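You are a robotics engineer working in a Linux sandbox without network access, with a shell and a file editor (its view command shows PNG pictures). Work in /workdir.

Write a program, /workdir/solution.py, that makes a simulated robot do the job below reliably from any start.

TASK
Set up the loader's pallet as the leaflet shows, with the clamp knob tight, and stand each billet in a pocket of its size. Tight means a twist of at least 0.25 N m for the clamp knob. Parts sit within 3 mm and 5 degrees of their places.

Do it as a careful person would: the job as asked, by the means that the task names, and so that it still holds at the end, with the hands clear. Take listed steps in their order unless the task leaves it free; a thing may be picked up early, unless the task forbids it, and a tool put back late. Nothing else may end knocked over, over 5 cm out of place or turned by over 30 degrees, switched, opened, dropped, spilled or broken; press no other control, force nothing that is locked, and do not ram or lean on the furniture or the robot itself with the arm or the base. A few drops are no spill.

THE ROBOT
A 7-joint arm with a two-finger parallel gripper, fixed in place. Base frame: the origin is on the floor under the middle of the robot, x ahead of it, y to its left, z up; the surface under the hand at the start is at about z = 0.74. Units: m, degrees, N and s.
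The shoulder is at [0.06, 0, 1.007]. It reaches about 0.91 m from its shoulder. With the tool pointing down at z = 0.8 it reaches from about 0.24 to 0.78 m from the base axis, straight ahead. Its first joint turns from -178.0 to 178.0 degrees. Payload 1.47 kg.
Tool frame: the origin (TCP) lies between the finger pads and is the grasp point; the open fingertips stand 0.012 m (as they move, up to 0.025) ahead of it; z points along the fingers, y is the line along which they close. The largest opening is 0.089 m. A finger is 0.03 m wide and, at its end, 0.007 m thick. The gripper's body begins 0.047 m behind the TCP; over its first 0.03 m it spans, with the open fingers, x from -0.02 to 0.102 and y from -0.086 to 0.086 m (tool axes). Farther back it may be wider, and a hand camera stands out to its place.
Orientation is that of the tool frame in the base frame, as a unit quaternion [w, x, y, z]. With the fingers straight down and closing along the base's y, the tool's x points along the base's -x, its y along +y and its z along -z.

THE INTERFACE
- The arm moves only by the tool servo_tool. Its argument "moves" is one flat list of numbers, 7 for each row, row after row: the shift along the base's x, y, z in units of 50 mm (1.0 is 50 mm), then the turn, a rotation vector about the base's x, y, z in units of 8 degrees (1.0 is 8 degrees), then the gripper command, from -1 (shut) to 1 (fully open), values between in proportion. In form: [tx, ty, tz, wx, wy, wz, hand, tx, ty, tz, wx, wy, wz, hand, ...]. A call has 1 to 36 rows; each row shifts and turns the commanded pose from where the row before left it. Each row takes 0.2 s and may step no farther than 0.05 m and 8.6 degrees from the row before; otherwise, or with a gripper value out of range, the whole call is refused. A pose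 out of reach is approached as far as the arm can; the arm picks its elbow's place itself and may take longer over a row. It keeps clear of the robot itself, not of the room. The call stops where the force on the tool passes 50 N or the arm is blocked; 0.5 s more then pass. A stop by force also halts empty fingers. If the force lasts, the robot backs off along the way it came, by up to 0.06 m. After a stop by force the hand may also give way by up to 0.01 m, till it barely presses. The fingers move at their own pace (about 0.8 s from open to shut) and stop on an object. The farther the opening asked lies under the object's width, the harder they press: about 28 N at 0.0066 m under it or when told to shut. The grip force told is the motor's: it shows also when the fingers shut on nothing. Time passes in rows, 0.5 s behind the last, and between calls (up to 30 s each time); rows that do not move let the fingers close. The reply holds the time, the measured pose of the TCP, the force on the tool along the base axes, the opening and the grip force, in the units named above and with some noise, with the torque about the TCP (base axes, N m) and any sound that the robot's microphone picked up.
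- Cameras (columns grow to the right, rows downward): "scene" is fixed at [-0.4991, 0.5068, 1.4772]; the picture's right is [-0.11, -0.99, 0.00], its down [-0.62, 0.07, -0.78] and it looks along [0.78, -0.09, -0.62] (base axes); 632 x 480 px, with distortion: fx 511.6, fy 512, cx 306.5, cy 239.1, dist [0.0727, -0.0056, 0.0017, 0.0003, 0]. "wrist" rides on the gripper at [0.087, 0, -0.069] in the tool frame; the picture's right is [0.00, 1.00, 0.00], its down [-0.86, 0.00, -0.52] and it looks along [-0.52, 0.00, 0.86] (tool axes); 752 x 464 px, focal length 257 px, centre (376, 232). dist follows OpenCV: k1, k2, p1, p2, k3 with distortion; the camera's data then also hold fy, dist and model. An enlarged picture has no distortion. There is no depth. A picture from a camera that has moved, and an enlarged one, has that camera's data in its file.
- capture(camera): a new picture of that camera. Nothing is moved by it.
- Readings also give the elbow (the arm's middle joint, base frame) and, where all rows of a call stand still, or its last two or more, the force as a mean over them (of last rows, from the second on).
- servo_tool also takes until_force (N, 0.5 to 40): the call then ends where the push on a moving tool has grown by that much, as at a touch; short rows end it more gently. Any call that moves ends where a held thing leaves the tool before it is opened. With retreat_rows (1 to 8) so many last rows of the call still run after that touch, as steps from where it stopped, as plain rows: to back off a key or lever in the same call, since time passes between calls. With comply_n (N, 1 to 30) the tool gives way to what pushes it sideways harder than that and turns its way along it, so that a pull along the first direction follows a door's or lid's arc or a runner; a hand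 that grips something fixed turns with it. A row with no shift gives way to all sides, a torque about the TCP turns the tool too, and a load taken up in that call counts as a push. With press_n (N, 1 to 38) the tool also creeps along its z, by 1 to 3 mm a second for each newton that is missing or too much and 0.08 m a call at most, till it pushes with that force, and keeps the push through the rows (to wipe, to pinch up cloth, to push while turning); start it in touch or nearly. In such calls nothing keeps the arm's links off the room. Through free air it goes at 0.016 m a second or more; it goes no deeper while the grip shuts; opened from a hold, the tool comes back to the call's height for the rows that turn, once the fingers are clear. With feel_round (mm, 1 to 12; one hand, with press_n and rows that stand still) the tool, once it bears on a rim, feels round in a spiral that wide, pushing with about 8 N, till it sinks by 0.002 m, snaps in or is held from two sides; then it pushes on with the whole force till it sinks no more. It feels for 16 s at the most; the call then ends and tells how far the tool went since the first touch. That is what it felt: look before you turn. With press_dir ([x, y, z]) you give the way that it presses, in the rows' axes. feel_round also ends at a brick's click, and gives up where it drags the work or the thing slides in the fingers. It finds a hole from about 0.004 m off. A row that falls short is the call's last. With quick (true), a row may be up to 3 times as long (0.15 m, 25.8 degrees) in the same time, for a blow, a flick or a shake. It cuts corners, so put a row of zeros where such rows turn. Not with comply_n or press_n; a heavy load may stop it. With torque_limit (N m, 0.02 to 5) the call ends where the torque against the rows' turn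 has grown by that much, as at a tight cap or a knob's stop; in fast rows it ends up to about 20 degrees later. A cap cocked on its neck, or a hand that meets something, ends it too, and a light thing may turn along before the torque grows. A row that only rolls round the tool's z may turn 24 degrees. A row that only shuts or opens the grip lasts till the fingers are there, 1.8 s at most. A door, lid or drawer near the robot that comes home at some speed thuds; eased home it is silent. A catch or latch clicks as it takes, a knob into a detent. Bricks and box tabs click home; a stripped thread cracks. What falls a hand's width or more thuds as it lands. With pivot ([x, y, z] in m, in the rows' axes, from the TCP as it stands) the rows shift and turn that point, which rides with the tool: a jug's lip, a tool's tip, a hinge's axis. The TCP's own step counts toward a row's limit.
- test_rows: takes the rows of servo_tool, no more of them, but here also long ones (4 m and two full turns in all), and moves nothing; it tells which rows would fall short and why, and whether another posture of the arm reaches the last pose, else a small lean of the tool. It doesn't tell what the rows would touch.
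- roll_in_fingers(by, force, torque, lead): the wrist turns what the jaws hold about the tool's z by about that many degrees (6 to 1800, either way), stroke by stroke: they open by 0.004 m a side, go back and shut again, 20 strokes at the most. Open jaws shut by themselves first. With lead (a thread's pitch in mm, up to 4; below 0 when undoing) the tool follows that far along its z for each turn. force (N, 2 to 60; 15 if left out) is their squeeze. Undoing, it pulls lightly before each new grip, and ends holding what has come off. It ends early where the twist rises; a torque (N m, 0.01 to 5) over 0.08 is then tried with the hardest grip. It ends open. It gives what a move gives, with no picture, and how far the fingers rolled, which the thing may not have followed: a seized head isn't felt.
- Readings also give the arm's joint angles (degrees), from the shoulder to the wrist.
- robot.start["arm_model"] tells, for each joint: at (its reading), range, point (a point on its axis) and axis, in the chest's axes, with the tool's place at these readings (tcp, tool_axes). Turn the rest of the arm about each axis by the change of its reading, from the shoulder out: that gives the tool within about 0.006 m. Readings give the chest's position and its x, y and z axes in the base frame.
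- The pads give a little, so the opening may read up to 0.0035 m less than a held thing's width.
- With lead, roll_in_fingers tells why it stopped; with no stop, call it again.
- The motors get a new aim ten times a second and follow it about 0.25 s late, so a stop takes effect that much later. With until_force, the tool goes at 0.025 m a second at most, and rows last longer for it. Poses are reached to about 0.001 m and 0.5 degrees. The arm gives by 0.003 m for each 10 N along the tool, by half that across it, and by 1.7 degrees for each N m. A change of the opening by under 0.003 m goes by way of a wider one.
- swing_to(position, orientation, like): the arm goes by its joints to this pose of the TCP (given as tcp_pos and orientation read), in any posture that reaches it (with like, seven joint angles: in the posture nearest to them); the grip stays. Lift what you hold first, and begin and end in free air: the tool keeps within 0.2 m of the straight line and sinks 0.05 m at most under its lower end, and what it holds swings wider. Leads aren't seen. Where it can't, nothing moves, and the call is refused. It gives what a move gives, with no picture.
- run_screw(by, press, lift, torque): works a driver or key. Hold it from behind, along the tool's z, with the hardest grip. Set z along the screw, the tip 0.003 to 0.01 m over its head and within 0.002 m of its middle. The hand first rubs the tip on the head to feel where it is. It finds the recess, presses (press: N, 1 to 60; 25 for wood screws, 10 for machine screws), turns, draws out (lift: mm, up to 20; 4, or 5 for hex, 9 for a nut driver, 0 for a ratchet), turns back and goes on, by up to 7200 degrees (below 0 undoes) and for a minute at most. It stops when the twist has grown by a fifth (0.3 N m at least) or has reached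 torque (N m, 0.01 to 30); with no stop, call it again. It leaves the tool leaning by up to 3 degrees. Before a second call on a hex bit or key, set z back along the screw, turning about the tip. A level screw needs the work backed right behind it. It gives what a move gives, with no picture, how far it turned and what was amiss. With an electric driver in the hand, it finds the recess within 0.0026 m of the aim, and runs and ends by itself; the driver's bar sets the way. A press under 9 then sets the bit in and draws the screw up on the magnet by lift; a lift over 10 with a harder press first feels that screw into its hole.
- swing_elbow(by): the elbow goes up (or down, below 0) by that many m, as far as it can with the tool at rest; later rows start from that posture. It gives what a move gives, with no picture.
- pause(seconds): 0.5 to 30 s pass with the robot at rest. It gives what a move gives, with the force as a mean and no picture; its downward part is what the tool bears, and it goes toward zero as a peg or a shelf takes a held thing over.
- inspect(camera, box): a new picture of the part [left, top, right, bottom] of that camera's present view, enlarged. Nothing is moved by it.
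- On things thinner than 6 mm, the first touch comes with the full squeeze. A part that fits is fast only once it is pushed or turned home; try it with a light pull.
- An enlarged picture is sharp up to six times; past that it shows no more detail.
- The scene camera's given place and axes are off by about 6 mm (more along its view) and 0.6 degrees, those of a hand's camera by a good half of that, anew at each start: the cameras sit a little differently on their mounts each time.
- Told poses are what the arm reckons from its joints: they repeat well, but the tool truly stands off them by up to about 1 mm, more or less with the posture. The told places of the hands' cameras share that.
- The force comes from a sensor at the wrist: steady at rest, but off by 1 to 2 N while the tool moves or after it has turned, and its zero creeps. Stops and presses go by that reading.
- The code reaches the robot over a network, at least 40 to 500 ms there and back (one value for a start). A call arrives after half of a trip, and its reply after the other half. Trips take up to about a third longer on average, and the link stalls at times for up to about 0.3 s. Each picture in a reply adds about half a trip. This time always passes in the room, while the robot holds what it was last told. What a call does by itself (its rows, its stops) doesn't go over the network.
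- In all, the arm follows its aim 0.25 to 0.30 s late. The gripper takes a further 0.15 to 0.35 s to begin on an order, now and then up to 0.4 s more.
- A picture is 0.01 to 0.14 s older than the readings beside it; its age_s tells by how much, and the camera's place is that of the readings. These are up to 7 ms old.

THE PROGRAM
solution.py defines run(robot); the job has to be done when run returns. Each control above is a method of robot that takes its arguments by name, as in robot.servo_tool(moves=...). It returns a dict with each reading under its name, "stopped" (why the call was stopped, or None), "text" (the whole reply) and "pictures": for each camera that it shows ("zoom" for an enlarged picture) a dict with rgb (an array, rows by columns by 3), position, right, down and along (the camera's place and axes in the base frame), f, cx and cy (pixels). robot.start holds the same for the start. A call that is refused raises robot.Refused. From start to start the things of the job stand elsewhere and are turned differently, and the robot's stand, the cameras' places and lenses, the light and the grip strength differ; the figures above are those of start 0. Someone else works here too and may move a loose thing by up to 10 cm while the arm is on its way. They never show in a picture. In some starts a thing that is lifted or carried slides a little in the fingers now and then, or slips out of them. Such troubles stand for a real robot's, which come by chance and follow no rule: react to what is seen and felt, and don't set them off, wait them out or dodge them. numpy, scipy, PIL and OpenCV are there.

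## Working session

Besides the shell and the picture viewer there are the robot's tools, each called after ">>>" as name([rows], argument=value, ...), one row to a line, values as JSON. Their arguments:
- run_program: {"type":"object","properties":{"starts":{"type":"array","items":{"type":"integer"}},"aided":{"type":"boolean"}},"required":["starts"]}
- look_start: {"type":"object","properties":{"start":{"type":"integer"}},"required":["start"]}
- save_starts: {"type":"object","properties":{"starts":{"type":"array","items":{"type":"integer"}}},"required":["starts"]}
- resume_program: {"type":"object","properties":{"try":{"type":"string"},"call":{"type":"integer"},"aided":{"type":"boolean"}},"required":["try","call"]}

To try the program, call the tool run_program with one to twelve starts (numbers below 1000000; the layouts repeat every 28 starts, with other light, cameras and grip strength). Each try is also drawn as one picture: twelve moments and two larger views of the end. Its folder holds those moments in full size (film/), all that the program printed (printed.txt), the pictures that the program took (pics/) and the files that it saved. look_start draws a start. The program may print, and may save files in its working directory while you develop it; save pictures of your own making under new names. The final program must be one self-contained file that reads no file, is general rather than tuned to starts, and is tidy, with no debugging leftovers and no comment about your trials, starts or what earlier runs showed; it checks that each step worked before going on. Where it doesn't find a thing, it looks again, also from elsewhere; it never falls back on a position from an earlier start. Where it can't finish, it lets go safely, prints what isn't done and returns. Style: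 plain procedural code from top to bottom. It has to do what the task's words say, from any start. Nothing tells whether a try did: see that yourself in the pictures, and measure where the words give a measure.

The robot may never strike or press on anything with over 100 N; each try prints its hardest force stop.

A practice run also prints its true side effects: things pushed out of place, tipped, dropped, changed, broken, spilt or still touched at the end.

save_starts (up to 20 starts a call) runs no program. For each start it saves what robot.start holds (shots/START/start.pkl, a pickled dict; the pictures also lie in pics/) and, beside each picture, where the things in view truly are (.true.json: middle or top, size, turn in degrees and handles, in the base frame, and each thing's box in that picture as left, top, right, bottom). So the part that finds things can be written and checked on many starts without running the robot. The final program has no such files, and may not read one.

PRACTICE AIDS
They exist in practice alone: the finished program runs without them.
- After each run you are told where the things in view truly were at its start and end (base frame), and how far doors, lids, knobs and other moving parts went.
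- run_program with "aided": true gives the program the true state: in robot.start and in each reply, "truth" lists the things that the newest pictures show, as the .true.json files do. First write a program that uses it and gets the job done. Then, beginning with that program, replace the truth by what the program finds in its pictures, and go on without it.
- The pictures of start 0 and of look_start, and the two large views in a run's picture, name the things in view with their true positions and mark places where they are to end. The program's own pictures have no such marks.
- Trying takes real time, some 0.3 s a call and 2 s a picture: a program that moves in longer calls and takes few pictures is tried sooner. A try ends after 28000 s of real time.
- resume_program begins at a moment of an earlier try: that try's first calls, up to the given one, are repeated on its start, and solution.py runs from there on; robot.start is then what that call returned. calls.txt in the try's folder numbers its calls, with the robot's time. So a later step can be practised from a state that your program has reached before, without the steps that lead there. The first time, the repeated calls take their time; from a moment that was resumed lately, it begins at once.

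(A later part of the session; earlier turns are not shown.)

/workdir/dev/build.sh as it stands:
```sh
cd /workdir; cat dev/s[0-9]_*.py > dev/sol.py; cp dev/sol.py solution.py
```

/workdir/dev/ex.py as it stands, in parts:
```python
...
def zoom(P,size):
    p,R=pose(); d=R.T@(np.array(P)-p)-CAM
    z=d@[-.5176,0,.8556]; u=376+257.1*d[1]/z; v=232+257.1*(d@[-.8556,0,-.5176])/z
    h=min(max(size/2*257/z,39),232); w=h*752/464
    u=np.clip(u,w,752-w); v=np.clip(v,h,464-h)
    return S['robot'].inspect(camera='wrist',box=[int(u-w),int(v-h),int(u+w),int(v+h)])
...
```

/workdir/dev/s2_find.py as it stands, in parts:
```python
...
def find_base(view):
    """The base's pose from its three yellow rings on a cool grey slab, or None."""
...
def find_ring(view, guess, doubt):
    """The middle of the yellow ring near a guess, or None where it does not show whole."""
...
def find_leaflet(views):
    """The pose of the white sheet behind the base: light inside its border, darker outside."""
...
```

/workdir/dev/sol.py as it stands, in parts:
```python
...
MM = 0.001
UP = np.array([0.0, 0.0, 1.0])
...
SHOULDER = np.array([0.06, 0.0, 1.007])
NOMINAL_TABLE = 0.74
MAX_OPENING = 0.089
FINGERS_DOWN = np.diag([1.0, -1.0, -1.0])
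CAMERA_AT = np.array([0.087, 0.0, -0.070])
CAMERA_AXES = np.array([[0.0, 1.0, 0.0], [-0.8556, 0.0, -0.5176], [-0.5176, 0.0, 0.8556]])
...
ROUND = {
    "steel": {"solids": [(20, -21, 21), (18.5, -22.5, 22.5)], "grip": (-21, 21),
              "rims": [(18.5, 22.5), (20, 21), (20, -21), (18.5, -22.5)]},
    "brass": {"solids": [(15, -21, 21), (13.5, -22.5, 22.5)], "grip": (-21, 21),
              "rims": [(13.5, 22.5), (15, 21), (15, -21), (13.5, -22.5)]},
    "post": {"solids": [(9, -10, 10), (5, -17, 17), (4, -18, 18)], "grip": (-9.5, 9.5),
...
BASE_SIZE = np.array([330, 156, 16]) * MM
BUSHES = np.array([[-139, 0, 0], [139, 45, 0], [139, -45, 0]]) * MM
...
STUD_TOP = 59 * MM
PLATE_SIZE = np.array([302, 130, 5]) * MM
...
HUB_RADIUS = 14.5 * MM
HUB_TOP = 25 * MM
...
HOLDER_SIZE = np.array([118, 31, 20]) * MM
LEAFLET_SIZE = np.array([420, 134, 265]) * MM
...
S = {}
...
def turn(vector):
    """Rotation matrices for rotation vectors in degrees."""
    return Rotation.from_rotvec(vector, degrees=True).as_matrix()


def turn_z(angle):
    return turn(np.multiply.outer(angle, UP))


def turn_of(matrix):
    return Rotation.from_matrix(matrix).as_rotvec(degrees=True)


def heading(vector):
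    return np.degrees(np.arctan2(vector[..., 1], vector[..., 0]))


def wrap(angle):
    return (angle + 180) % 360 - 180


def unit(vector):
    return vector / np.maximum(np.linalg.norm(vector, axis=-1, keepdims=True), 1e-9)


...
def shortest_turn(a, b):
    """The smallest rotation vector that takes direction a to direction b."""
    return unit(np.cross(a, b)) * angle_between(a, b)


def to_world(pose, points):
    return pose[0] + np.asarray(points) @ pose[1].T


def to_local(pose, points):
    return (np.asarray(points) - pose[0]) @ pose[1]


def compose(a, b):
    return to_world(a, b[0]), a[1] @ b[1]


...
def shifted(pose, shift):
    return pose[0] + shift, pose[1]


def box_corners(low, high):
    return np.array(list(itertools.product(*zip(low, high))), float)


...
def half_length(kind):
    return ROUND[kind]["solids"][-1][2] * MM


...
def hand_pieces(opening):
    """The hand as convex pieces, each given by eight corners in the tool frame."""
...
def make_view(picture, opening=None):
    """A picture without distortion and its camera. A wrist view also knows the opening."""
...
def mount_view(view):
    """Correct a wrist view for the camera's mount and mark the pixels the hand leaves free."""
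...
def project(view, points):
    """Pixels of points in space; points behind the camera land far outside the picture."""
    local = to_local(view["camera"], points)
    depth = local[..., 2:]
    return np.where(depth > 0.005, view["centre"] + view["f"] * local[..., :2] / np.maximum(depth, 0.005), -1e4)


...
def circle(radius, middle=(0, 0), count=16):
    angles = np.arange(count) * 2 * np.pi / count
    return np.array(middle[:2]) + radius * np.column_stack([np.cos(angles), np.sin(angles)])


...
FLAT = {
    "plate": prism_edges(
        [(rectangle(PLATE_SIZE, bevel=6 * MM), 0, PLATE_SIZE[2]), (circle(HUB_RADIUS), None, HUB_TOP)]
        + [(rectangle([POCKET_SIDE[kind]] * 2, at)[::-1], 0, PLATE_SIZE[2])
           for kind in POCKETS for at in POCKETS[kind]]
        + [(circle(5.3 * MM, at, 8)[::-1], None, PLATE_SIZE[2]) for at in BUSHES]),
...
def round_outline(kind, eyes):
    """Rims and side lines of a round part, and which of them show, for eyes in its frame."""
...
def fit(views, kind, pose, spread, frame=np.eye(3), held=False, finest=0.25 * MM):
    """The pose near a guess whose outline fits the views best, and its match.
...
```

```bash
cd /workdir; cat > dev/s4_motion.py <<'E'
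# ---------------------------------------------------------------- clearance and reach

def solid_box(pose, low, high):
    low, high = np.array(low), np.array(high)
    return to_world(pose, (low + high) / 2), pose[1], (high - low) / 2


def solid_cylinder(pose, radius, low, high):
    return to_world(pose, (low + high) / 2 * UP), pose[1], np.array([radius, (high - low) / 2])


def solids_of(kind, pose):
    if kind == "plate":
        return [solid_box(pose, PLATE_SIZE * (-0.5, -0.5, 0), PLATE_SIZE * (0.5, 0.5, 1)),
                solid_cylinder(pose, HUB_RADIUS, 0, HUB_TOP)]
    return [solid_cylinder(pose, *np.multiply(solid, MM)) for solid in ROUND[kind]["solids"]]


def obstacles(without=None):
    """Boxes and cylinders for all that is known to be on the bench, but for one part."""
    solids = [solid_box(S["base"], BASE_SIZE * (-0.5, -0.5, -1), BASE_SIZE * (0.5, 0.5, 0)),
              solid_cylinder(S["base"], 4 * MM, 0, STUD_TOP)]
    if S["leaflet"] is not None:
        width, run, height = LEAFLET_SIZE
        sheet = compose(S["leaflet"], (np.zeros(3), turn([np.degrees(np.arctan2(height, run)), 0, 0])))
        half = width / 2 + 8 * MM
        solids += [solid_box(sheet, (-half, -8 * MM, -0.04), (half, np.hypot(run, height) + 8 * MM, 8 * MM)),
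                   solid_box(S["leaflet"], (-half, run / 2, 0), (half, 0.2, height / 2))]
    if S["holder"] is not None:
        solids += [solid_box(S["holder"], HOLDER_SIZE * (-0.5, -0.5, 0), HOLDER_SIZE * (0.5, 0.5, 1)),
                   solid_box(S["holder"], (-0.079, -0.012, 0), (0.079, 0.012, 0.007))]
    for part in S["parts"]:
        if part is not without:
            solids += solids_of(part["kind"], part["pose"])
    return solids


def distance_to(solids, points):
    """The distance of each point from the nearest solid, below zero inside."""
    nearest = np.full(points.shape[:-1], 1.0)
    low, high = points.reshape(-1, 3).min(axis=0), points.reshape(-1, 3).max(axis=0)
    for middle, rotation, half in solids:
        if np.linalg.norm(middle - np.clip(middle, low, high)) > np.linalg.norm(half) + 0.05:
            continue
        local = np.abs((points - middle) @ rotation)
        if len(half) == 2:
            local = np.stack([np.hypot(local[..., 0], local[..., 1]), local[..., 2]], axis=-1)
        local -= half
        nearest = np.minimum(nearest, np.linalg.norm(np.maximum(local, 0), axis=-1) + np.minimum(local.max(axis=-1), 0))
    return nearest


def skin(corners, step):
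    """Points on the faces of a piece with eight corners."""
    corners = corners.reshape(2, 2, 2, 3)
    counts = [int(np.linalg.norm(np.diff(corners, axis=k), axis=-1).max() / step) + 2 for k in range(3)]
    shares = np.array(list(itertools.product(*(np.linspace(0, 1, n) for n in counts))))
    shares = shares[((shares == 0) | (shares == 1)).any(axis=1)]
    a, b, c = (np.column_stack([1 - shares[:, k], shares[:, k]]) for k in range(3))
    return np.einsum("ni,nj,nk,ijkl->nl", a, b, c, corners)


def hand_points(opening):
    steps = np.array([8, 14, 20] * 2 + [25, 30, 25, 45]) * MM
    return np.vstack([skin(piece, step) for piece, step in zip(hand_pieces(opening), steps)])


def part_points(kind):
    if kind == "plate":
        return skin(box_corners(PLATE_SIZE * (-0.5, -0.5, 0), PLATE_SIZE * (0.5, 0.5, 1)), 12 * MM)
    return np.vstack([np.column_stack([circle(radius), np.full(16, z)]) * MM
                      for radius, low, high in ROUND[kind]["solids"] for z in (low, (low + high) / 2, high)])


def clearances(poses, points, solids):
    """For each tool pose, how near its points come to the solids or to the bench."""
    cloud = np.array([to_world(pose, points) for pose in poses])
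    return np.minimum(distance_to(solids, cloud), cloud[..., 2] - S["table"]).min(axis=1)


def tool_pose(position, roll, outward=0.0, sideways=0.0):
    """A tool pose by its stance: at zero roll the camera faces away from the robot."""
    rotation = turn_z(heading(position - SHOULDER)) @ turn([sideways, -outward, 0]) @ turn_z(roll)
    return position, rotation @ FINGERS_DOWN


def stance(pose):
    """Roll, outward lean and sideways lean of a tool pose."""
    rotation = turn_z(-heading(pose[0] - SHOULDER)) @ pose[1] @ FINGERS_DOWN
    lean = shortest_turn(UP, rotation[:, 2])
    return np.array([heading((turn(-lean) @ rotation)[:, 0]), -lean[1], lean[0]])


def stretch(pose):
    """The distance from shoulder to wrist that a pose needs; the straight arm has 0.649."""
    axis = pose[1][:, 2]
    flange = pose[0] - 0.247 * axis
    outward = unit((flange - SHOULDER) * (1, 1, 0)) + 0.4 * UP
    return np.linalg.norm(flange - 0.076 * unit(outward - axis * (outward @ axis)) - SHOULDER)


def within_reach(pose):
    return 0.2 < stretch(pose) < 0.638 and abs(stance(pose)[0]) < 163


# ---------------------------------------------------------------- moving

def call(name, **arguments):
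    """Use a control of the robot and keep its readings."""
    reply = getattr(S["robot"], name)(**arguments)
    if "tcp_pos" in reply:
        S["reading"] = reply
    return reply


def tool():
    w, x, y, z = S["reading"]["orientation"]
    return np.array(S["reading"]["tcp_pos"]), Rotation.from_quat([x, y, z, w]).as_matrix()


def between(start, end, shares):
    """Poses on a straight line; the roll never passes the end of the last joint."""
    first, last = stance(start), stance(end)
    return [tool_pose(start[0] + share * (end[0] - start[0]), *(first + share * (last - first)))
            for share in shares]


def rows_through(poses):
    return np.array([[*(b[0] - a[0]) / 0.05, *turn_of(b[1] @ a[1].T) / 8, 2 * S["grip"] / MAX_OPENING - 1]
                     for a, b in zip(poses, poses[1:])])


def rows_along(waypoints, pace):
    """Rows through the waypoints, easing in and out of each leg; pace 1 is the fastest."""
    rows = []
    for start, end in zip(waypoints, waypoints[1:]):
        count = max(1, int(np.linalg.norm(end[0] - start[0]) / 0.05 / pace))
        while True:
            steps = np.minimum(np.minimum(np.arange(count), np.arange(count)[::-1]) * 0.35 + 0.35, 1)
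            leg = rows_through(between(start, end, np.r_[0, np.cumsum(steps) / steps.sum()]))
            if np.linalg.norm(leg[:, :3], axis=1).max() <= 0.98 * pace and np.linalg.norm(leg[:, 3:6], axis=1).max() <= 1.05:
                break
            count += 1
        rows += leg.tolist()
    return rows


def rest_rows(count):
    return [[0.0] * 6 + [2 * S["grip"] / MAX_OPENING - 1]] * count


def send(rows, **options):
    """Run rows; False if a call was stopped."""
    for first in range(0, len(rows), 36):
        if call("servo_tool", moves=np.ravel(rows[first:first + 36]).tolist(), **options)["stopped"]:
            return False
    return True


def arrived(goal, within=3 * MM):
    position, rotation = tool()
    return np.linalg.norm(position - goal[0]) < within and np.linalg.norm(turn_of(rotation @ goal[1].T)) < 1.5


def move(*waypoints, pace=1.0, **options):
    """Go straight through the waypoints and come to rest; False if the arm did not get there."""
    return send(rows_along([tool(), *waypoints], pace) + rest_rows(1), **options) and arrived(waypoints[-1])


def set_grip(opening):
    S["grip"] = float(np.clip(opening, 0, MAX_OPENING))
    send(rest_rows(1))


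def reachable(waypoints):
    """Ask the robot whether it can go through the waypoints from where it is."""
    poses = [tool()]
    for end in waypoints:
        poses += between(poses[-1], end, np.linspace(0, 1, 2 + int(np.abs(stance(end) - stance(poses[-1])).max() / 45))[1:])
    try:
        return "would fall short" not in call("test_rows", moves=rows_through(poses).ravel().tolist())
    except S["robot"].Refused:
        return True


def swing(goal):
    """Go to a high pose by the joints, into the plain posture with the elbow up."""
    x, y, z, w = Rotation.from_matrix(goal[1]).as_quat()
    like = [float(heading(goal[0] - SHOULDER)), 0, 0, 100, 0, 70, -float(stance(goal)[0])]
    try:
        call("swing_to", position=goal[0].tolist(), orientation=[w, x, y, z], like=like)
    except S["robot"].Refused:
        return False
    return arrived(goal)


def route(goal):
    """Waypoints to the goal that keep the hand, and what it holds, clear of everything."""
    start, solids = tool(), obstacles(S["held"])
    points = hand_points(max(S["reading"]["opening"], S["grip"]))
    if S["held"] is not None:
        points = np.vstack([points, to_world(S["in_hand"], part_points(S["held"]["kind"]))])
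    wanted = min(15 * MM, clearances([start, goal], points, solids).min() - 2 * MM)
    best, best_room = [goal], -np.inf
    for rise, inward in ((None, 0), (0, 0), (0.04, 0), (0, 0.08), (0.04, 0.15), (0.1, 0), (0.1, 0.15), (0.18, 0.15)):
        way = [goal]
        if rise is not None:
            height = max(start[0][2], goal[0][2]) + rise
            over = [shifted(pose, (height - pose[0][2]) * UP) for pose in (start, goal)]
            middle = between(*over, [0.5])[0]
            middle = shifted(middle, inward * unit((SHOULDER - middle[0]) * (1, 1, 0)))
            way = [over[0]] + [middle] * (inward > 0) + [over[1], goal]
        poses = [pose for a, b in zip([start] + way, way) for pose in between(a, b, np.linspace(0, 1, 30))]
        room = clearances(poses, points, solids).min() - sum(not 0.19 < stretch(pose) < 0.645 for pose in poses)
        if room >= wanted:
            return way
        if room > best_room:
            best, best_room = way, room
    return best


def travel(goal, pace=1.0):
    """Go to a pose in free air; False if the arm did not get there."""
    if abs(S["reading"]["joint angles"][2]) > 30:
        call("swing_elbow", by=0.1)
    return move(*route(goal), pace=pace)


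# ---------------------------------------------------------------- looking

def look():
    reply = call("capture", camera="wrist")
    return make_view(reply["pictures"]["wrist"], reply["opening"])


def look_closely(point, size):
    """An enlarged wrist picture, about that large around a point."""
    picture = S["robot"].start["pictures"]["wrist"]
    height, width = picture["rgb"].shape[:2]
    local = to_local(compose(compose(tool(), (CAMERA_AT, CAMERA_AXES.T)), S["mount"]), point)
    scale = picture["f"] / max(local[2], 0.03)
    half = np.clip(size / 2 * scale / height, 1 / 12, 1 / 2) * np.array([width, height])
    middle = np.clip((picture["cx"], picture["cy"]) + local[:2] * scale, half, (width, height) - half)
    reply = call("inspect", camera="wrist", box=[int(edge) for edge in np.r_[middle - half, middle + half]])
    return make_view(reply["pictures"]["zoom"], reply["opening"])


def viewpoint(target, distance, roll, outward):
    """The tool pose that aims the camera at a target, leaning out further if reach needs it."""
    for lean in np.arange(outward, 60, 4):
        rotation = tool_pose(target, roll, lean)[1]
        pose = target - rotation @ (CAMERA_AT + distance * CAMERA_AXES[2]), rotation
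        if stretch(pose) < 0.625:
            break
    return pose


E
cat > dev/s5_survey.py <<'E'
# ---------------------------------------------------------------- getting to know the bench

def bench_frame():
    """The frame on the bench under the base, with y pointing away from the robot."""
    middle, rotation = S["base"]
    if rotation[:, 1] @ (middle - SHOULDER) < 0:
        rotation = rotation @ turn_z(180)
    return middle - BASE_SIZE[2] * UP, rotation


def rough_views():
    """Pictures to find the base in: the first ones, enlarged ones, then a sweep of the hand."""
    start = S["robot"].start
    yield make_view(start["pictures"]["scene"])
    height, width = start["pictures"]["scene"]["rgb"].shape[:2]
    for x, y in ((1, 1), (0, 1), (2, 1), (1, 0), (1, 2)):
        box = [x * width // 4, y * height // 4, (x + 2) * width // 4, (y + 2) * height // 4]
        yield make_view(call("inspect", camera="scene", box=box)["pictures"]["zoom"])
    for direction in (30, 60, 0, 90, -30, -60):
        if swing(tool_pose(SHOULDER + turn_z(direction) @ (0.45, 0, 0.12), 0, 31)):
            yield look()


def calibrate(views):
    """Fit the camera's mount and the base's pose to the rings; the misfit that is left."""
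    prior = np.array([5 * MM] * 3 + [0.6] * 3)
    for doubt in (14 * MM, 3 * MM):
        sightings = []
        for view in views:
            for bush in BUSHES:
                ring = find_ring(view, to_world(S["base"], bush), doubt)
                if ring is not None:
                    sightings.append((view["told"], unit(to_local(view["camera"], ring)), bush))
        if len(sightings) < 9:
            return np.inf

        def misfit(x):
            mount, base = (x[:3], turn(x[3:6])), (x[6:9], turn_z(x[9]))
            errors = [np.cross(to_local(compose(told, mount), to_world(base, bush)), ray)
                      for told, ray, bush in sightings]
            return np.r_[np.ravel(errors) / (0.2 * MM), x[:6] / prior]

        first = np.r_[S["mount"][0], turn_of(S["mount"][1]), S["base"][0], heading(S["base"][1][:, 0])]
        result = least_squares(misfit, first, loss="soft_l1", x_scale=np.r_[prior, prior[:4]])
        S["mount"] = result.x[:3], turn(result.x[3:6])
        S["base"] = result.x[6:9], turn_z(result.x[9])
        S["table"] = S["base"][0][2] - BASE_SIZE[2]
        for view in views:
            mount_view(view)
    return np.percentile(np.abs(result.fun[:-6]), 80) * 0.2 * MM


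def circle_base(rolls):
    """Pictures of the base from several sides."""
    return [look() for roll in rolls if travel(viewpoint(S["base"][0], 0.29, roll, 0))]


def sweep_bench(stations):
    """Pictures straight down over the stations, which are given in the bench's frame."""
    views = []
    for x, y in stations:
        offset = (to_world(bench_frame(), (x, y, 0)) - SHOULDER) * (1, 1, 0)
        target = SHOULDER + unit(offset) * np.clip(np.linalg.norm(offset), 0.36, 0.72)
        target[2] = S["table"]
        if travel(viewpoint(target, 0.33, 0, 26)):
            views.append(look())
    return views


E
cat > dev/s9_run.py <<'E'
def run(robot):
    import pickle
    np.set_printoptions(precision=2,suppress=True,linewidth=200)
    S.update(robot=robot, reading=robot.start, grip=MAX_OPENING, mount=(np.zeros(3), np.eye(3)), table=NOMINAL_TABLE,
             leaflet=None, holder=None, parts=[], held=None)
    for view in rough_views():
        S["base"] = find_base(view)
        if S["base"] is not None: break
    scene=make_view(robot.start["pictures"]["scene"])
    S["leaflet"]=find_leaflet([scene])
    p=SHOULDER+unit((S["base"][0]-SHOULDER)*(1,1,0))*0.45+0.06*UP
    print(swing(tool_pose(p,0,20)))
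    travel(viewpoint(S["base"][0],0.33,0,26)); v0=look(); b=find_base(v0); print((b[0]-S['base'][0])*1000); S['base']=b
    V=[v0]+circle_base([75,150,-75,-150]); V2=sweep_bench([(-.36,0),(-.14,-.12),(.14,-.12),(.38,-.1),(.38,.12),(.14,.08)])
    print('cal',calibrate(V+V2)*1000,S['mount'][0]*1000,turn_of(S['mount'][1]),S['base'][0]*1000,S['reading']['t'],S['reading']['joint angles'])
    print(call('swing_elbow',by=0.1)['joint angles'])
    T=robot.start['truth']; done=set()
    for t in T:
        if t['name'] in('leaflet','pallet base') or (t['name'],t['tilt']) in done: continue
        done.add((t['name'],t['tilt'])); P=np.array(t['centre'])
        ok=travel(viewpoint(P,.19,0,0)); look_closely(P,.08 if t['name']!='grid plate' else .3)
    if robot.start['tcp_pos'][0]>0.4:
      sc=make_view(robot.start["pictures"]["scene"]); P=S['base'][0]+0.12*UP; h=heading(P-sc['camera'][0])-heading(P-SHOULDER)
      for roll,ws in ((wrap(h),(.089,.04)),(wrap(h+90),(.04,))):
        travel(tool_pose(P,np.clip(roll,-160,160)))
        for w in ws:
            set_grip(w); u,v=project(sc,P+.04*UP); call('inspect',camera='scene',box=[int(u-66),int(v-50),int(u+66),int(v+50)]); print(w,S['reading']['opening'],S['reading']['tcp_pos'],S['reading']['orientation'])
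    print(robot.test_rows(moves=[0,0,.2,0,0,0,1])['text'])
    pickle.dump({k:v for k,v in S.items() if k not in('robot','reading')}|{'truth':T},open('state.pkl','wb'))
E
sh dev/build.sh
```

```text
(no output)
```

>>> run_program(starts=[2,9,18,25,23], aided=true)

```text
start 2: the program crashed; ended at 8 s after 4 calls; force stops 0; side effects: none; picture: runs/007_start2/film.png
truly, at the start (base frame, m): support post middle [0.324, 0.272, 0.758], turned 138.0 degrees; support post middle [0.535, 0.265, 0.758], turned 90.0 degrees; support post middle [0.188, 0.537, 0.758], turned -23.0 degrees; grid plate middle [0.107, 0.724, 0.752], turned 87.0 degrees; steel billet middle [0.38, 0.169, 0.762], turned 10.0 degrees; steel billet middle [0.608, 0.312, 0.762], turned -51.0 degrees; steel billet middle [0.838, 0.296, 0.762], turned 121.0 degrees; steel billet middle [0.663, 0.221, 0.762], turned -10.0 degrees; brass billet middle [0.662, 0.353, 0.762], turned 10.0 degrees; brass billet middle [0.612, 0.395, 0.762], turned 112.0 degrees; brass billet middle [0.446, 0.238, 0.762], turned 34.0 degrees; brass billet middle [0.551, 0.174, 0.762], turned 112.0 degrees; clamp knob middle [0.633, 0.101, 0.751], turned -19.0 degrees
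truly, at the end (base frame, m): support post middle [0.324, 0.272, 0.758], turned 138.0 degrees; support post middle [0.535, 0.265, 0.758], turned 90.0 degrees; support post middle [0.188, 0.537, 0.758], turned -23.0 degrees; grid plate middle [0.107, 0.724, 0.752], turned 87.0 degrees; steel billet middle [0.38, 0.169, 0.762], turned 10.0 degrees; steel billet middle [0.608, 0.312, 0.762], turned -51.0 degrees; steel billet middle [0.838, 0.296, 0.762], turned 121.0 degrees; steel billet middle [0.663, 0.221, 0.762], turned -10.0 degrees; brass billet middle [0.662, 0.353, 0.762], turned 10.0 degrees; brass billet middle [0.612, 0.395, 0.762], turned 112.0 degrees; brass billet middle [0.446, 0.238, 0.762], turned 34.0 degrees; brass billet middle [0.551, 0.174, 0.762], turned 112.0 degrees; clamp knob middle [0.633, 0.101, 0.751], turned -19.0 degrees; pallet base middle [0.385, 0.456, 0.777], turned -45.0 degrees; leaflet middle [0.603, 0.646, 0.873], turned -39.0 degrees
True
Traceback (most recent call last):
  File "solution.py", line 814, in run
    travel(viewpoint(S["base"][0],0.33,0,26)); v0=look(); b=find_base(v0); print((b[0]-S['base'][0])*1000); S['base']=b
                                                  ~~~~^^
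  File "solution.py", line 708, in look
    return make_view(reply["pictures"]["wrist"], reply["opening"])
                                                 ~~~~~^^^^^^^^^^^
KeyError: 'opening'

start 9: the program crashed; ended at 7 s after 3 calls; force stops 0; side effects: none; picture: runs/007_start9/film.png
truly, at the start (base frame, m): support post middle [0.472, 0.262, 0.758], turned 143.0 degrees; support post middle [0.235, 0.428, 0.758], turned 76.0 degrees; support post middle [0.301, 0.469, 0.749], turned -45.0 degrees; grid plate middle [0.191, 0.702, 0.752], turned -120.0 degrees; steel billet middle [0.466, 0.192, 0.762], turned -36.0 degrees; steel billet middle [0.546, 0.1, 0.762], turned 164.0 degrees; steel billet middle [0.78, 0.206, 0.762], turned 38.0 degrees; steel billet middle [0.589, 0.2, 0.762], turned -72.0 degrees; brass billet middle [0.625, 0.489, 0.762], turned 136.0 degrees; brass billet middle [0.366, 0.275, 0.762], turned 118.0 degrees; brass billet middle [0.636, 0.36, 0.762], turned 105.0 degrees; brass billet middle [0.728, 0.167, 0.762], turned 153.0 degrees; clamp knob middle [0.545, 0.284, 0.751], turned 119.0 degrees
truly, at the end (base frame, m): support post middle [0.472, 0.262, 0.758], turned 143.0 degrees; support post middle [0.235, 0.428, 0.758], turned 76.0 degrees; support post middle [0.301, 0.469, 0.749], turned -45.0 degrees; grid plate middle [0.191, 0.702, 0.752], turned -120.0 degrees; steel billet middle [0.466, 0.192, 0.762], turned -36.0 degrees; steel billet middle [0.546, 0.1, 0.762], turned 164.0 degrees; steel billet middle [0.78, 0.206, 0.762], turned 38.0 degrees; steel billet middle [0.589, 0.2, 0.762], turned -72.0 degrees; brass billet middle [0.625, 0.489, 0.762], turned 136.0 degrees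; brass billet middle [0.366, 0.275, 0.762], turned 118.0 degrees; brass billet middle [0.636, 0.36, 0.762], turned 105.0 degrees; brass billet middle [0.728, 0.167, 0.762], turned 153.0 degrees; clamp knob middle [0.545, 0.284, 0.751], turned 119.0 degrees; pallet base middle [0.421, 0.491, 0.777], turned -45.0 degrees; leaflet middle [0.626, 0.695, 0.873], turned -45.0 degrees
True
Traceback (most recent call last):
  File "solution.py", line 814, in run
    travel(viewpoint(S["base"][0],0.33,0,26)); v0=look(); b=find_base(v0); print((b[0]-S['base'][0])*1000); S['base']=b
                                                  ~~~~^^
  File "solution.py", line 708, in look
    return make_view(reply["pictures"]["wrist"], reply["opening"])
                                                 ~~~~~^^^^^^^^^^^
KeyError: 'opening'

start 18: the program crashed; ended at 6 s after 3 calls; force stops 0; side effects: none; picture: runs/007_start18/film.png
truly, at the start (base frame, m): support post middle [0.277, 0.384, 0.749], turned 133.0 degrees; support post middle [0.407, 0.141, 0.758], turned 137.0 degrees; support post middle [0.544, 0.19, 0.758], turned -8.0 degrees; grid plate middle [0.165, 0.644, 0.752], turned -84.0 degrees; steel billet middle [0.428, 0.225, 0.762], turned -32.0 degrees; steel billet middle [0.491, 0.138, 0.762], turned 64.0 degrees; steel billet middle [0.687, 0.266, 0.762], turned 147.0 degrees; steel billet middle [0.778, 0.244, 0.762], turned -136.0 degrees; brass billet middle [0.853, 0.206, 0.762], turned -173.0 degrees; brass billet middle [0.601, 0.103, 0.762], turned -163.0 degrees; brass billet middle [0.729, 0.053, 0.762], turned 160.0 degrees; brass billet middle [0.669, 0.327, 0.762], turned 135.0 degrees; clamp knob middle [0.577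, 0.023, 0.751], turned 70.0 degrees; pallet base middle [0.456, 0.385, 0.777], turned -45.0 degrees
truly, at the end (base frame, m): support post middle [0.277, 0.384, 0.749], turned 133.0 degrees; support post middle [0.407, 0.141, 0.758], turned 137.0 degrees; support post middle [0.544, 0.19, 0.758], turned -8.0 degrees; grid plate middle [0.165, 0.644, 0.752], turned -84.0 degrees; steel billet middle [0.428, 0.225, 0.762], turned -32.0 degrees; steel billet middle [0.491, 0.138, 0.762], turned 64.0 degrees; steel billet middle [0.687, 0.266, 0.762], turned 147.0 degrees; steel billet middle [0.778, 0.244, 0.762], turned -136.0 degrees; brass billet middle [0.853, 0.206, 0.762], turned -173.0 degrees; brass billet middle [0.601, 0.103, 0.762], turned -163.0 degrees; brass billet middle [0.729, 0.053, 0.762], turned 160.0 degrees; brass billet middle [0.669, 0.327, 0.762], turned 135.0 degrees; clamp knob middle [0.577, 0.023, 0.751], turned 70.0 degrees; pallet base middle [0.456, 0.385, 0.777], turned -45.0 degrees; leaflet middle [0.631, 0.616, 0.873], turned -56.0 degrees
True
Traceback (most recent call last):
  File "solution.py", line 814, in run
    travel(viewpoint(S["base"][0],0.33,0,26)); v0=look(); b=find_base(v0); print((b[0]-S['base'][0])*1000); S['base']=b
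                                                  ~~~~^^
  File "solution.py", line 708, in look
    return make_view(reply["pictures"]["wrist"], reply["opening"])
                                                 ~~~~~^^^^^^^^^^^
KeyError: 'opening'

start 25: the program crashed; ended at 5 s after 3 calls; force stops 0; side effects: none; picture: runs/007_start25/film.png
truly, at the start (base frame, m): support post middle [0.199, 0.392, 0.758], turned 91.0 degrees; support post middle [0.319, 0.196, 0.758], turned -140.0 degrees; support post middle [0.574, 0.353, 0.758], turned 82.0 degrees; grid plate middle [0.194, 0.659, 0.752], turned -155.0 degrees; steel billet middle [0.534, 0.016, 0.762], turned 32.0 degrees; steel billet middle [0.7, 0.187, 0.762], turned -125.0 degrees; steel billet middle [0.644, 0.24, 0.762], turned 74.0 degrees; steel billet middle [0.678, -0.013, 0.762], turned 18.0 degrees; brass billet middle [0.377, 0.121, 0.762], turned 16.0 degrees; brass billet middle [0.408, 0.187, 0.762], turned 105.0 degrees; brass billet middle [0.562, -0.069, 0.762], turned -133.0 degrees; brass billet middle [0.591, 0.171, 0.762], turned 171.0 degrees; clamp knob middle [0.62, 0.053, 0.751], turned -8.0 degrees; pallet base middle [0.421, 0.35, 0.777], turned -45.0 degrees; leaflet middle [0.618, 0.518, 0.873], turned -44.0 degrees
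truly, at the end (base frame, m): support post middle [0.199, 0.392, 0.758], turned 91.0 degrees; support post middle [0.319, 0.196, 0.758], turned -140.0 degrees; support post middle [0.574, 0.353, 0.758], turned 82.0 degrees; grid plate middle [0.194, 0.659, 0.752], turned -155.0 degrees; steel billet middle [0.534, 0.016, 0.762], turned 32.0 degrees; steel billet middle [0.7, 0.187, 0.762], turned -125.0 degrees; steel billet middle [0.644, 0.24, 0.762], turned 74.0 degrees; steel billet middle [0.678, -0.013, 0.762], turned 18.0 degrees; brass billet middle [0.377, 0.121, 0.762], turned 16.0 degrees; brass billet middle [0.408, 0.187, 0.762], turned 105.0 degrees; brass billet middle [0.562, -0.069, 0.762], turned -133.0 degrees; brass billet middle [0.591, 0.171, 0.762], turned 171.0 degrees; clamp knob middle [0.62, 0.053, 0.751], turned -8.0 degrees; pallet base middle [0.421, 0.35, 0.777], turned -45.0 degrees; leaflet middle [0.618, 0.518, 0.873], turned -44.0 degrees
True
Traceback (most recent call last):
  File "solution.py", line 814, in run
    travel(viewpoint(S["base"][0],0.33,0,26)); v0=look(); b=find_base(v0); print((b[0]-S['base'][0])*1000); S['base']=b
                                                  ~~~~^^
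  File "solution.py", line 708, in look
    return make_view(reply["pictures"]["wrist"], reply["opening"])
                                                 ~~~~~^^^^^^^^^^^
KeyError: 'opening'

start 23: the program crashed; ended at 6 s after 3 calls; force stops 0; side effects: none; picture: runs/007_start23/film.png
truly, at the start (base frame, m): support post middle [0.542, -0.071, 0.758], turned 129.0 degrees; support post middle [0.498, 0.067, 0.758], turned -23.0 degrees; support post middle [0.638, -0.179, 0.758], turned -19.0 degrees; grid plate middle [0.721, 0.533, 0.752], turned -136.0 degrees; steel billet middle [0.714, -0.121, 0.762], turned -151.0 degrees; steel billet middle [0.568, -0.288, 0.762], turned 99.0 degrees; steel billet middle [0.548, 0.093, 0.762], turned -7.0 degrees; steel billet middle [0.746, -0.208, 0.762], turned 49.0 degrees; brass billet middle [0.512, -0.179, 0.762], turned 136.0 degrees; brass billet middle [0.678, -0.238, 0.762], turned -166.0 degrees; brass billet middle [0.559, -0.004, 0.762], turned -130.0 degrees; brass billet middle [0.89, -0.122, 0.762], turned -46.0 degrees; clamp knob middle [0.61, -0.1, 0.751], turned -118.0 degrees
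truly, at the end (base frame, m): support post middle [0.542, -0.071, 0.758], turned 129.0 degrees; support post middle [0.498, 0.067, 0.758], turned -23.0 degrees; support post middle [0.638, -0.179, 0.758], turned -19.0 degrees; grid plate middle [0.721, 0.533, 0.752], turned -136.0 degrees; steel billet middle [0.714, -0.121, 0.762], turned -151.0 degrees; steel billet middle [0.568, -0.288, 0.762], turned 99.0 degrees; steel billet middle [0.548, 0.093, 0.762], turned -7.0 degrees; steel billet middle [0.746, -0.208, 0.762], turned 49.0 degrees; brass billet middle [0.512, -0.179, 0.762], turned 136.0 degrees; brass billet middle [0.678, -0.238, 0.762], turned -166.0 degrees; brass billet middle [0.559, -0.004, 0.762], turned -130.0 degrees; brass billet middle [0.89, -0.122, 0.762], turned -46.0 degrees; clamp knob middle [0.61, -0.1, 0.751], turned -118.0 degrees; pallet base middle [0.695, 0.15, 0.777], turned -90.0 degrees; leaflet middle [0.997, 0.227, 0.873], turned -88.0 degrees
True
Traceback (most recent call last):
  File "solution.py", line 814, in run
    travel(viewpoint(S["base"][0],0.33,0,26)); v0=look(); b=find_base(v0); print((b[0]-S['base'][0])*1000); S['base']=b
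                                                  ~~~~^^
  File "solution.py", line 708, in look
    return make_view(reply["pictures"]["wrist"], reply["opening"])
                                                 ~~~~~^^^^^^^^^^^
KeyError: 'opening'
```

```bash
cd /workdir; sed -i 's/reply\["opening"\])/S["reading"]["opening"])/' dev/s4_motion.py; sh dev/build.sh; wc -l dev/s[0-9]*.py
```

```text
  152 dev/s0_head.py
  217 dev/s1_pictures.py
  106 dev/s2_find.py
  257 dev/s4_motion.py
   69 dev/s5_survey.py
   29 dev/s9_run.py
  830 total
```

>>> run_program(starts=[18], aided=true)

```text
start 18: the program ran to its end; ended at 74 s after 45 calls; force stops 0; side effects: none; picture: runs/008_start18/film.png
truly, at the start (base frame, m): support post middle [0.277, 0.384, 0.749], turned 133.0 degrees; support post middle [0.407, 0.141, 0.758], turned 137.0 degrees; support post middle [0.544, 0.19, 0.758], turned -8.0 degrees; grid plate middle [0.165, 0.644, 0.752], turned -84.0 degrees; steel billet middle [0.428, 0.225, 0.762], turned -32.0 degrees; steel billet middle [0.491, 0.138, 0.762], turned 64.0 degrees; steel billet middle [0.687, 0.266, 0.762], turned 147.0 degrees; steel billet middle [0.778, 0.244, 0.762], turned -136.0 degrees; brass billet middle [0.853, 0.206, 0.762], turned -173.0 degrees; brass billet middle [0.601, 0.103, 0.762], turned -163.0 degrees; brass billet middle [0.729, 0.053, 0.762], turned 160.0 degrees; brass billet middle [0.669, 0.327, 0.762], turned 135.0 degrees; clamp knob middle [0.577, 0.023, 0.751], turned 70.0 degrees; pallet base middle [0.456, 0.385, 0.777], turned -45.0 degrees
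truly, at the end (base frame, m): support post middle [0.277, 0.384, 0.749], turned 133.0 degrees; support post middle [0.407, 0.141, 0.758], turned 137.0 degrees; support post middle [0.544, 0.19, 0.758], turned -8.0 degrees; grid plate middle [0.165, 0.644, 0.752], turned -84.0 degrees; steel billet middle [0.428, 0.225, 0.762], turned -32.0 degrees; steel billet middle [0.491, 0.138, 0.762], turned 64.0 degrees; steel billet middle [0.687, 0.266, 0.762], turned 147.0 degrees; steel billet middle [0.778, 0.244, 0.762], turned -136.0 degrees; brass billet middle [0.601, 0.103, 0.762], turned -163.0 degrees; brass billet middle [0.729, 0.053, 0.762], turned 160.0 degrees; brass billet middle [0.669, 0.327, 0.762], turned 135.0 degrees; clamp knob middle [0.577, 0.023, 0.751], turned 70.0 degrees; pallet base middle [0.456, 0.385, 0.777], turned -45.0 degrees; leaflet middle [0.631, 0.616, 0.873], turned -56.0 degrees
True
[-7.  1.  0.]
cal 0.21991498721488095 [-1.29  1.52 -5.78] [-0.18  0.08 -0.44] [455.69 384.64 756.23] 42.0 [36.7, 15.0, -5.4, 107.7, 3.2, 31.4, -2.4]
[36.7, 15.0, -5.4, 107.8, 3.2, 31.4, -2.4]
0.089 0.0889 [0.4563, 0.3843, 0.8757] [0.002, 0.995, -0.097, 0.001]
0.04 0.04 [0.4564, 0.3843, 0.8757] [0.002, 0.995, -0.097, 0.001]
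0.04 0.04 [0.4551, 0.3845, 0.8759] [0.001, 0.769, 0.639, -0.003]
every row is in reach
```

>>> run_program(starts=[2,9,25,23,5], aided=true)

```text
start 2: the program ran to its end; ended at 75 s after 36 calls; force stops 0; side effects: none; picture: runs/009_start2/film.png
truly, at the start (base frame, m): support post middle [0.324, 0.272, 0.758], turned 138.0 degrees; support post middle [0.535, 0.265, 0.758], turned 90.0 degrees; support post middle [0.188, 0.537, 0.758], turned -23.0 degrees; grid plate middle [0.107, 0.724, 0.752], turned 87.0 degrees; steel billet middle [0.38, 0.169, 0.762], turned 10.0 degrees; steel billet middle [0.608, 0.312, 0.762], turned -51.0 degrees; steel billet middle [0.838, 0.296, 0.762], turned 121.0 degrees; steel billet middle [0.663, 0.221, 0.762], turned -10.0 degrees; brass billet middle [0.662, 0.353, 0.762], turned 10.0 degrees; brass billet middle [0.612, 0.395, 0.762], turned 112.0 degrees; brass billet middle [0.446, 0.238, 0.762], turned 34.0 degrees; brass billet middle [0.551, 0.174, 0.762], turned 112.0 degrees; clamp knob middle [0.633, 0.101, 0.751], turned -19.0 degrees
truly, at the end (base frame, m): support post middle [0.324, 0.272, 0.758], turned 138.0 degrees; support post middle [0.535, 0.265, 0.758], turned 90.0 degrees; support post middle [0.188, 0.537, 0.758], turned -23.0 degrees; grid plate middle [0.107, 0.724, 0.752], turned 87.0 degrees; steel billet middle [0.38, 0.169, 0.762], turned 10.0 degrees; steel billet middle [0.608, 0.312, 0.762], turned -51.0 degrees; steel billet middle [0.838, 0.296, 0.762], turned 121.0 degrees; steel billet middle [0.663, 0.221, 0.762], turned -10.0 degrees; brass billet middle [0.662, 0.353, 0.762], turned 10.0 degrees; brass billet middle [0.612, 0.395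, 0.762], turned 112.0 degrees; brass billet middle [0.446, 0.238, 0.762], turned 34.0 degrees; brass billet middle [0.551, 0.174, 0.762], turned 112.0 degrees; clamp knob middle [0.633, 0.101, 0.751], turned -19.0 degrees; tape measure middle [0.997, 0.36, 0.773], turned -20.0 degrees; pallet base middle [0.385, 0.456, 0.777], turned -45.0 degrees
True
[17.5 -8.5  0. ]
cal 0.13814863965399238 [-3.86  2.71  1.15] [ 0.04 -0.06 -0.07] [385.37 455.82 757.92] 51.4 [45.6, 12.5, -5.5, 111.0, 2.1, 30.4, -1.2]
[45.5, 12.6, -5.5, 111.0, 2.2, 30.4, -1.3]
every row is in reach

start 9: the program ran to its end; ended at 68 s after 37 calls; force stops 0; side effects: none; picture: runs/009_start9/film.png
truly, at the start (base frame, m): support post middle [0.472, 0.262, 0.758], turned 143.0 degrees; support post middle [0.235, 0.428, 0.758], turned 76.0 degrees; support post middle [0.301, 0.469, 0.749], turned -45.0 degrees; grid plate middle [0.191, 0.702, 0.752], turned -120.0 degrees; steel billet middle [0.466, 0.192, 0.762], turned -36.0 degrees; steel billet middle [0.546, 0.1, 0.762], turned 164.0 degrees; steel billet middle [0.78, 0.206, 0.762], turned 38.0 degrees; steel billet middle [0.589, 0.2, 0.762], turned -72.0 degrees; brass billet middle [0.625, 0.489, 0.762], turned 136.0 degrees; brass billet middle [0.366, 0.275, 0.762], turned 118.0 degrees; brass billet middle [0.636, 0.36, 0.762], turned 105.0 degrees; brass billet middle [0.728, 0.167, 0.762], turned 153.0 degrees; clamp knob middle [0.545, 0.284, 0.751], turned 119.0 degrees
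truly, at the end (base frame, m): support post middle [0.472, 0.262, 0.758], turned 143.0 degrees; support post middle [0.235, 0.428, 0.758], turned 76.0 degrees; support post middle [0.301, 0.469, 0.749], turned -45.0 degrees; grid plate middle [0.191, 0.702, 0.752], turned -120.0 degrees; steel billet middle [0.466, 0.192, 0.762], turned -36.0 degrees; steel billet middle [0.546, 0.1, 0.762], turned 164.0 degrees; steel billet middle [0.589, 0.2, 0.762], turned -72.0 degrees; brass billet middle [0.625, 0.489, 0.762], turned 136.0 degrees; brass billet middle [0.366, 0.275, 0.762], turned 118.0 degrees; brass billet middle [0.636, 0.36, 0.762], turned 105.0 degrees; brass billet middle [0.728, 0.167, 0.762], turned 153.0 degrees; clamp knob middle [0.545, 0.284, 0.751], turned 119.0 degrees; pallet base middle [0.421, 0.491, 0.777], turned -45.0 degrees; leaflet middle [0.626, 0.695, 0.873], turned -45.0 degrees
True
[ 3.88 -6.13  0.  ]
cal 0.17333915772965724 [-2.79 -4.2  -1.61] [-0.17  0.13  0.07] [421.16 491.05 757.28] 45.6 [47.6, 20.8, -7.5, 100.1, 4.2, 33.0, -2.8]
[47.6, 20.6, -7.5, 100.2, 4.2, 33.1, -2.8]
every row is in reach

start 25: the program ran to its end; ended at 57 s after 35 calls; force stops 0; side effects: none; picture: runs/009_start25/film.png
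truly, at the start (base frame, m): support post middle [0.199, 0.392, 0.758], turned 91.0 degrees; support post middle [0.319, 0.196, 0.758], turned -140.0 degrees; support post middle [0.574, 0.353, 0.758], turned 82.0 degrees; grid plate middle [0.194, 0.659, 0.752], turned -155.0 degrees; steel billet middle [0.534, 0.016, 0.762], turned 32.0 degrees; steel billet middle [0.7, 0.187, 0.762], turned -125.0 degrees; steel billet middle [0.644, 0.24, 0.762], turned 74.0 degrees; steel billet middle [0.678, -0.013, 0.762], turned 18.0 degrees; brass billet middle [0.377, 0.121, 0.762], turned 16.0 degrees; brass billet middle [0.408, 0.187, 0.762], turned 105.0 degrees; brass billet middle [0.562, -0.069, 0.762], turned -133.0 degrees; brass billet middle [0.591, 0.171, 0.762], turned 171.0 degrees; clamp knob middle [0.62, 0.053, 0.751], turned -8.0 degrees; pallet base middle [0.421, 0.35, 0.777], turned -45.0 degrees; leaflet middle [0.618, 0.518, 0.873], turned -44.0 degrees
truly, at the end (base frame, m): support post middle [0.199, 0.392, 0.758], turned 91.0 degrees; support post middle [0.319, 0.196, 0.758], turned -140.0 degrees; support post middle [0.574, 0.353, 0.758], turned 82.0 degrees; grid plate middle [0.194, 0.659, 0.752], turned -155.0 degrees; steel billet middle [0.534, 0.016, 0.762], turned 32.0 degrees; steel billet middle [0.7, 0.187, 0.762], turned -125.0 degrees; steel billet middle [0.644, 0.24, 0.762], turned 74.0 degrees; steel billet middle [0.678, -0.013, 0.762], turned 18.0 degrees; brass billet middle [0.377, 0.121, 0.762], turned 16.0 degrees; brass billet middle [0.408, 0.187, 0.762], turned 105.0 degrees; brass billet middle [0.562, -0.069, 0.762], turned -133.0 degrees; brass billet middle [0.591, 0.171, 0.762], turned 171.0 degrees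; clamp knob middle [0.62, 0.053, 0.751], turned -8.0 degrees; pallet base middle [0.421, 0.35, 0.777], turned -45.0 degrees
True
[5.25 0.75 0.  ]
cal 0.20450341741145436 [ 0.98  1.61 -0.32] [0.41 0.27 0.04] [420.3  350.13 758.24] 39.6 [39.9, 5.6, -9.0, 120.3, 1.5, 28.0, -1.2]
[39.9, 5.7, -9.0, 120.2, 1.6, 28.1, -1.3]
every row is in reach

start 23: the program ran to its end; ended at 57 s after 35 calls; force stops 0; side effects: none; picture: runs/009_start23/film.png
truly, at the start (base frame, m): support post middle [0.542, -0.071, 0.758], turned 129.0 degrees; support post middle [0.498, 0.067, 0.758], turned -23.0 degrees; support post middle [0.638, -0.179, 0.758], turned -19.0 degrees; grid plate middle [0.721, 0.533, 0.752], turned -136.0 degrees; steel billet middle [0.714, -0.121, 0.762], turned -151.0 degrees; steel billet middle [0.568, -0.288, 0.762], turned 99.0 degrees; steel billet middle [0.548, 0.093, 0.762], turned -7.0 degrees; steel billet middle [0.746, -0.208, 0.762], turned 49.0 degrees; brass billet middle [0.512, -0.179, 0.762], turned 136.0 degrees; brass billet middle [0.678, -0.238, 0.762], turned -166.0 degrees; brass billet middle [0.559, -0.004, 0.762], turned -130.0 degrees; brass billet middle [0.89, -0.122, 0.762], turned -46.0 degrees; clamp knob middle [0.61, -0.1, 0.751], turned -118.0 degrees
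truly, at the end (base frame, m): support post middle [0.542, -0.071, 0.758], turned 129.0 degrees; support post middle [0.498, 0.067, 0.758], turned -23.0 degrees; support post middle [0.638, -0.179, 0.758], turned -19.0 degrees; grid plate middle [0.721, 0.533, 0.752], turned -136.0 degrees; steel billet middle [0.714, -0.121, 0.762], turned -151.0 degrees; steel billet middle [0.568, -0.288, 0.762], turned 99.0 degrees; steel billet middle [0.548, 0.093, 0.762], turned -7.0 degrees; steel billet middle [0.746, -0.208, 0.762], turned 49.0 degrees; brass billet middle [0.512, -0.179, 0.762], turned 136.0 degrees; brass billet middle [0.678, -0.238, 0.762], turned -166.0 degrees; brass billet middle [0.559, -0.004, 0.762], turned -130.0 degrees; brass billet middle [0.89, -0.122, 0.762], turned -46.0 degrees; clamp knob middle [0.61, -0.1, 0.751], turned -118.0 degrees; pallet base middle [0.695, 0.15, 0.777], turned -90.0 degrees
True
[-16.47 -13.49   0.  ]
cal 0.13221374644134154 [-0.11 -1.61 -3.94] [-0.27 -0.19  0.23] [695.07 150.19 757.99] 40.0 [8.3, 27.7, -9.1, 89.8, 6.9, 36.7, -4.4]
[8.3, 27.7, -9.1, 89.9, 6.9, 36.7, -4.4]
every row is in reach

start 5: the program ran to its end; ended at 62 s after 35 calls; force stops 0; side effects: none; picture: runs/009_start5/film.png
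truly, at the start (base frame, m): support post middle [0.433, 0.264, 0.758], turned 90.0 degrees; support post middle [0.468, 0.202, 0.758], turned -75.0 degrees; support post middle [0.148, 0.532, 0.758], turned 91.0 degrees; grid plate middle [0.063, 0.708, 0.752], turned -123.0 degrees; steel billet middle [0.187, 0.354, 0.762], turned -149.0 degrees; steel billet middle [0.572, 0.333, 0.762], turned 139.0 degrees; steel billet middle [0.51, 0.282, 0.762], turned -118.0 degrees; steel billet middle [0.555, 0.174, 0.762], turned 64.0 degrees; brass billet middle [0.346, 0.325, 0.762], turned 104.0 degrees; brass billet middle [0.688, 0.33, 0.762], turned -80.0 degrees; brass billet middle [0.547, 0.398, 0.762], turned -33.0 degrees; brass billet middle [0.626, 0.36, 0.762], turned 169.0 degrees; clamp knob middle [0.265, 0.277, 0.751], turned 167.0 degrees; pallet base middle [0.35, 0.491, 0.777], turned -45.0 degrees
truly, at the end (base frame, m): support post middle [0.433, 0.264, 0.758], turned 90.0 degrees; support post middle [0.468, 0.202, 0.758], turned -75.0 degrees; support post middle [0.148, 0.532, 0.758], turned 91.0 degrees; grid plate middle [0.063, 0.708, 0.752], turned -123.0 degrees; steel billet middle [0.187, 0.354, 0.762], turned -149.0 degrees; steel billet middle [0.572, 0.333, 0.762], turned 139.0 degrees; steel billet middle [0.51, 0.282, 0.762], turned -118.0 degrees; steel billet middle [0.555, 0.174, 0.762], turned 64.0 degrees; brass billet middle [0.346, 0.325, 0.762], turned 104.0 degrees; brass billet middle [0.688, 0.33, 0.762], turned -80.0 degrees; brass billet middle [0.547, 0.398, 0.762], turned -33.0 degrees; brass billet middle [0.626, 0.36, 0.762], turned 169.0 degrees; clamp knob middle [0.265, 0.277, 0.751], turned 167.0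 degrees; pallet base middle [0.35, 0.491, 0.777], turned -45.0 degrees
True
[3.31 2.31 0.  ]
cal 0.2079000583631111 [ 2.14 -0.11  9.39] [ 0.13 -0.4   0.09] [349.19 490.48 757.1 ] 44.6 [52.0, 11.4, -7.1, 112.8, 2.2, 29.7, -1.2]
[51.9, 11.4, -7.1, 112.8, 2.2, 29.8, -1.3]
every row is in reach
```

```bash
cd /workdir; cat > dev/util.py <<'E'
import sol,pickle,json,glob,time,numpy as np,cv2
from sol import *
np.set_printoptions(precision=2,suppress=True,linewidth=200)
def load(f,opening=.089):
    c=json.load(open(f[:-4]+'.json')); c['rgb']=cv2.imread(f)[:,:,::-1].copy()
    v=make_view(c,opening if (c['position'][2]<1.3) else None); v['name']=f; return v
def img(v): return np.clip(np.exp(v['log'])-14,0,255).astype(np.uint8)[:,:,::-1].copy()
def draw(im,v,kind,pose,col=(0,0,255),scale=1):
    e=to_local(pose,v['camera'][0])[None]
    if kind in ROUND: p,t,w=round_outline(kind,e); p=p[0][w[0]>0]
    else: p,t,l,wl=FLAT[kind]; p=p[(e@wl.T>=(p*wl).sum(-1))[0]]
    for u in project(v,to_world(pose,p)): cv2.circle(im,tuple(int(round(x*16)) for x in (u+.5)*scale-.5),14,col,-1,cv2.LINE_AA,4)
def tiles(ims,cols,out='view/a.jpg'):
    h=max(i.shape[0] for i in ims); w=max(i.shape[1] for i in ims); M=np.zeros(((len(ims)+cols-1)//cols*h,cols*w,3),np.uint8)
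    for k,i in enumerate(ims): M[k//cols*h:k//cols*h+i.shape[0],k%cols*w:k%cols*w+i.shape[1]]=i
    cv2.imwrite(out,M,[1,92])
KIND={'support post':'post','steel billet':'steel','brass billet':'brass','clamp knob':'knob','grid plate':'plate'}
E
cat > dev/t2.py <<'E'
from util import *
run='runs/008_start18'; S.update(pickle.load(open(run+'/state.pkl','rb')))
Z=[load(f) for f in sorted(glob.glob(run+'/pics/*zoom.png'))]
done=set();ims=[];k=0
for t in S['truth']:
    if t['name'] in('leaflet','pallet base') or (t['name'],t['tilt']) in done: continue
    done.add((t['name'],t['tilt'])); v=Z[k]; k+=1; kind=KIND[t['name']]; P=np.array(t['centre']); t0=time.time()
    if kind=='plate': P[2]=S['table']; pose,m=fit([v],kind,(P,turn_z(t['yaw'])),(4,4,0,0,0,2))
    elif t['tilt']:
        P[2]=S['table']+.009; pose,m=max((fit([v],kind,(P,turn_z(a)@turn([0,90,0])),(3,3,0,0,0,20)) for a in range(0,180,45)),key=lambda x:x[1])
    else: P[2]=S['table']+half_length(kind); pose,m=fit([v],kind,(P,np.eye(3)),(4,4,0,0,0,0))
    print(kind,(pose[0]-P)*1000,m,time.time()-t0)
    im=img(v); draw(im,v,kind,pose); ims.append(im[:,130:622])
for v,w,q,p in zip(Z[k:],(.089,.04,.04),([0.002, 0.995, -0.097, 0.001],)*2+([0.001, 0.769, 0.639, -0.003],),[[0.4563, 0.3843, 0.8757]]*2+[[0.4551, 0.3845, 0.8759]]):
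    T=(np.array(p),Rotation.from_quat(q[1:]+q[:1]).as_matrix()); im=img(v)
    S0=dict(S); b=find_base(load(run+'/pics/000_scene.png')); T=shifted(T,b[0]-S['base'][0])
    for piece in hand_pieces(w): cv2.polylines(im,[cv2.convexHull(project(v,to_world(T,piece)).astype(np.int32))],True,(0,255,0))
    ims.append(im[:464,70:562])
tiles(ims,3)
E
python3 dev/t2.py
```

```text
post [-0.18 -0.16  0.  ] 0.46597703590573564 0.32918810844421387
post [-0.4  -0.42  0.  ] 0.6054506928422649 0.13995718955993652
plate [-0.17 -0.11  0.  ] 0.7660935816923542 0.1361391544342041
steel [-0.14 -0.54  0.  ] 0.7502624874959146 0.1289825439453125
brass [-0.69 -0.84  0.  ] 0.7529275247521544 0.13361692428588867
knob [ 0.4  -0.97  0.  ] 0.3903856389234915 0.12729406356811523
```

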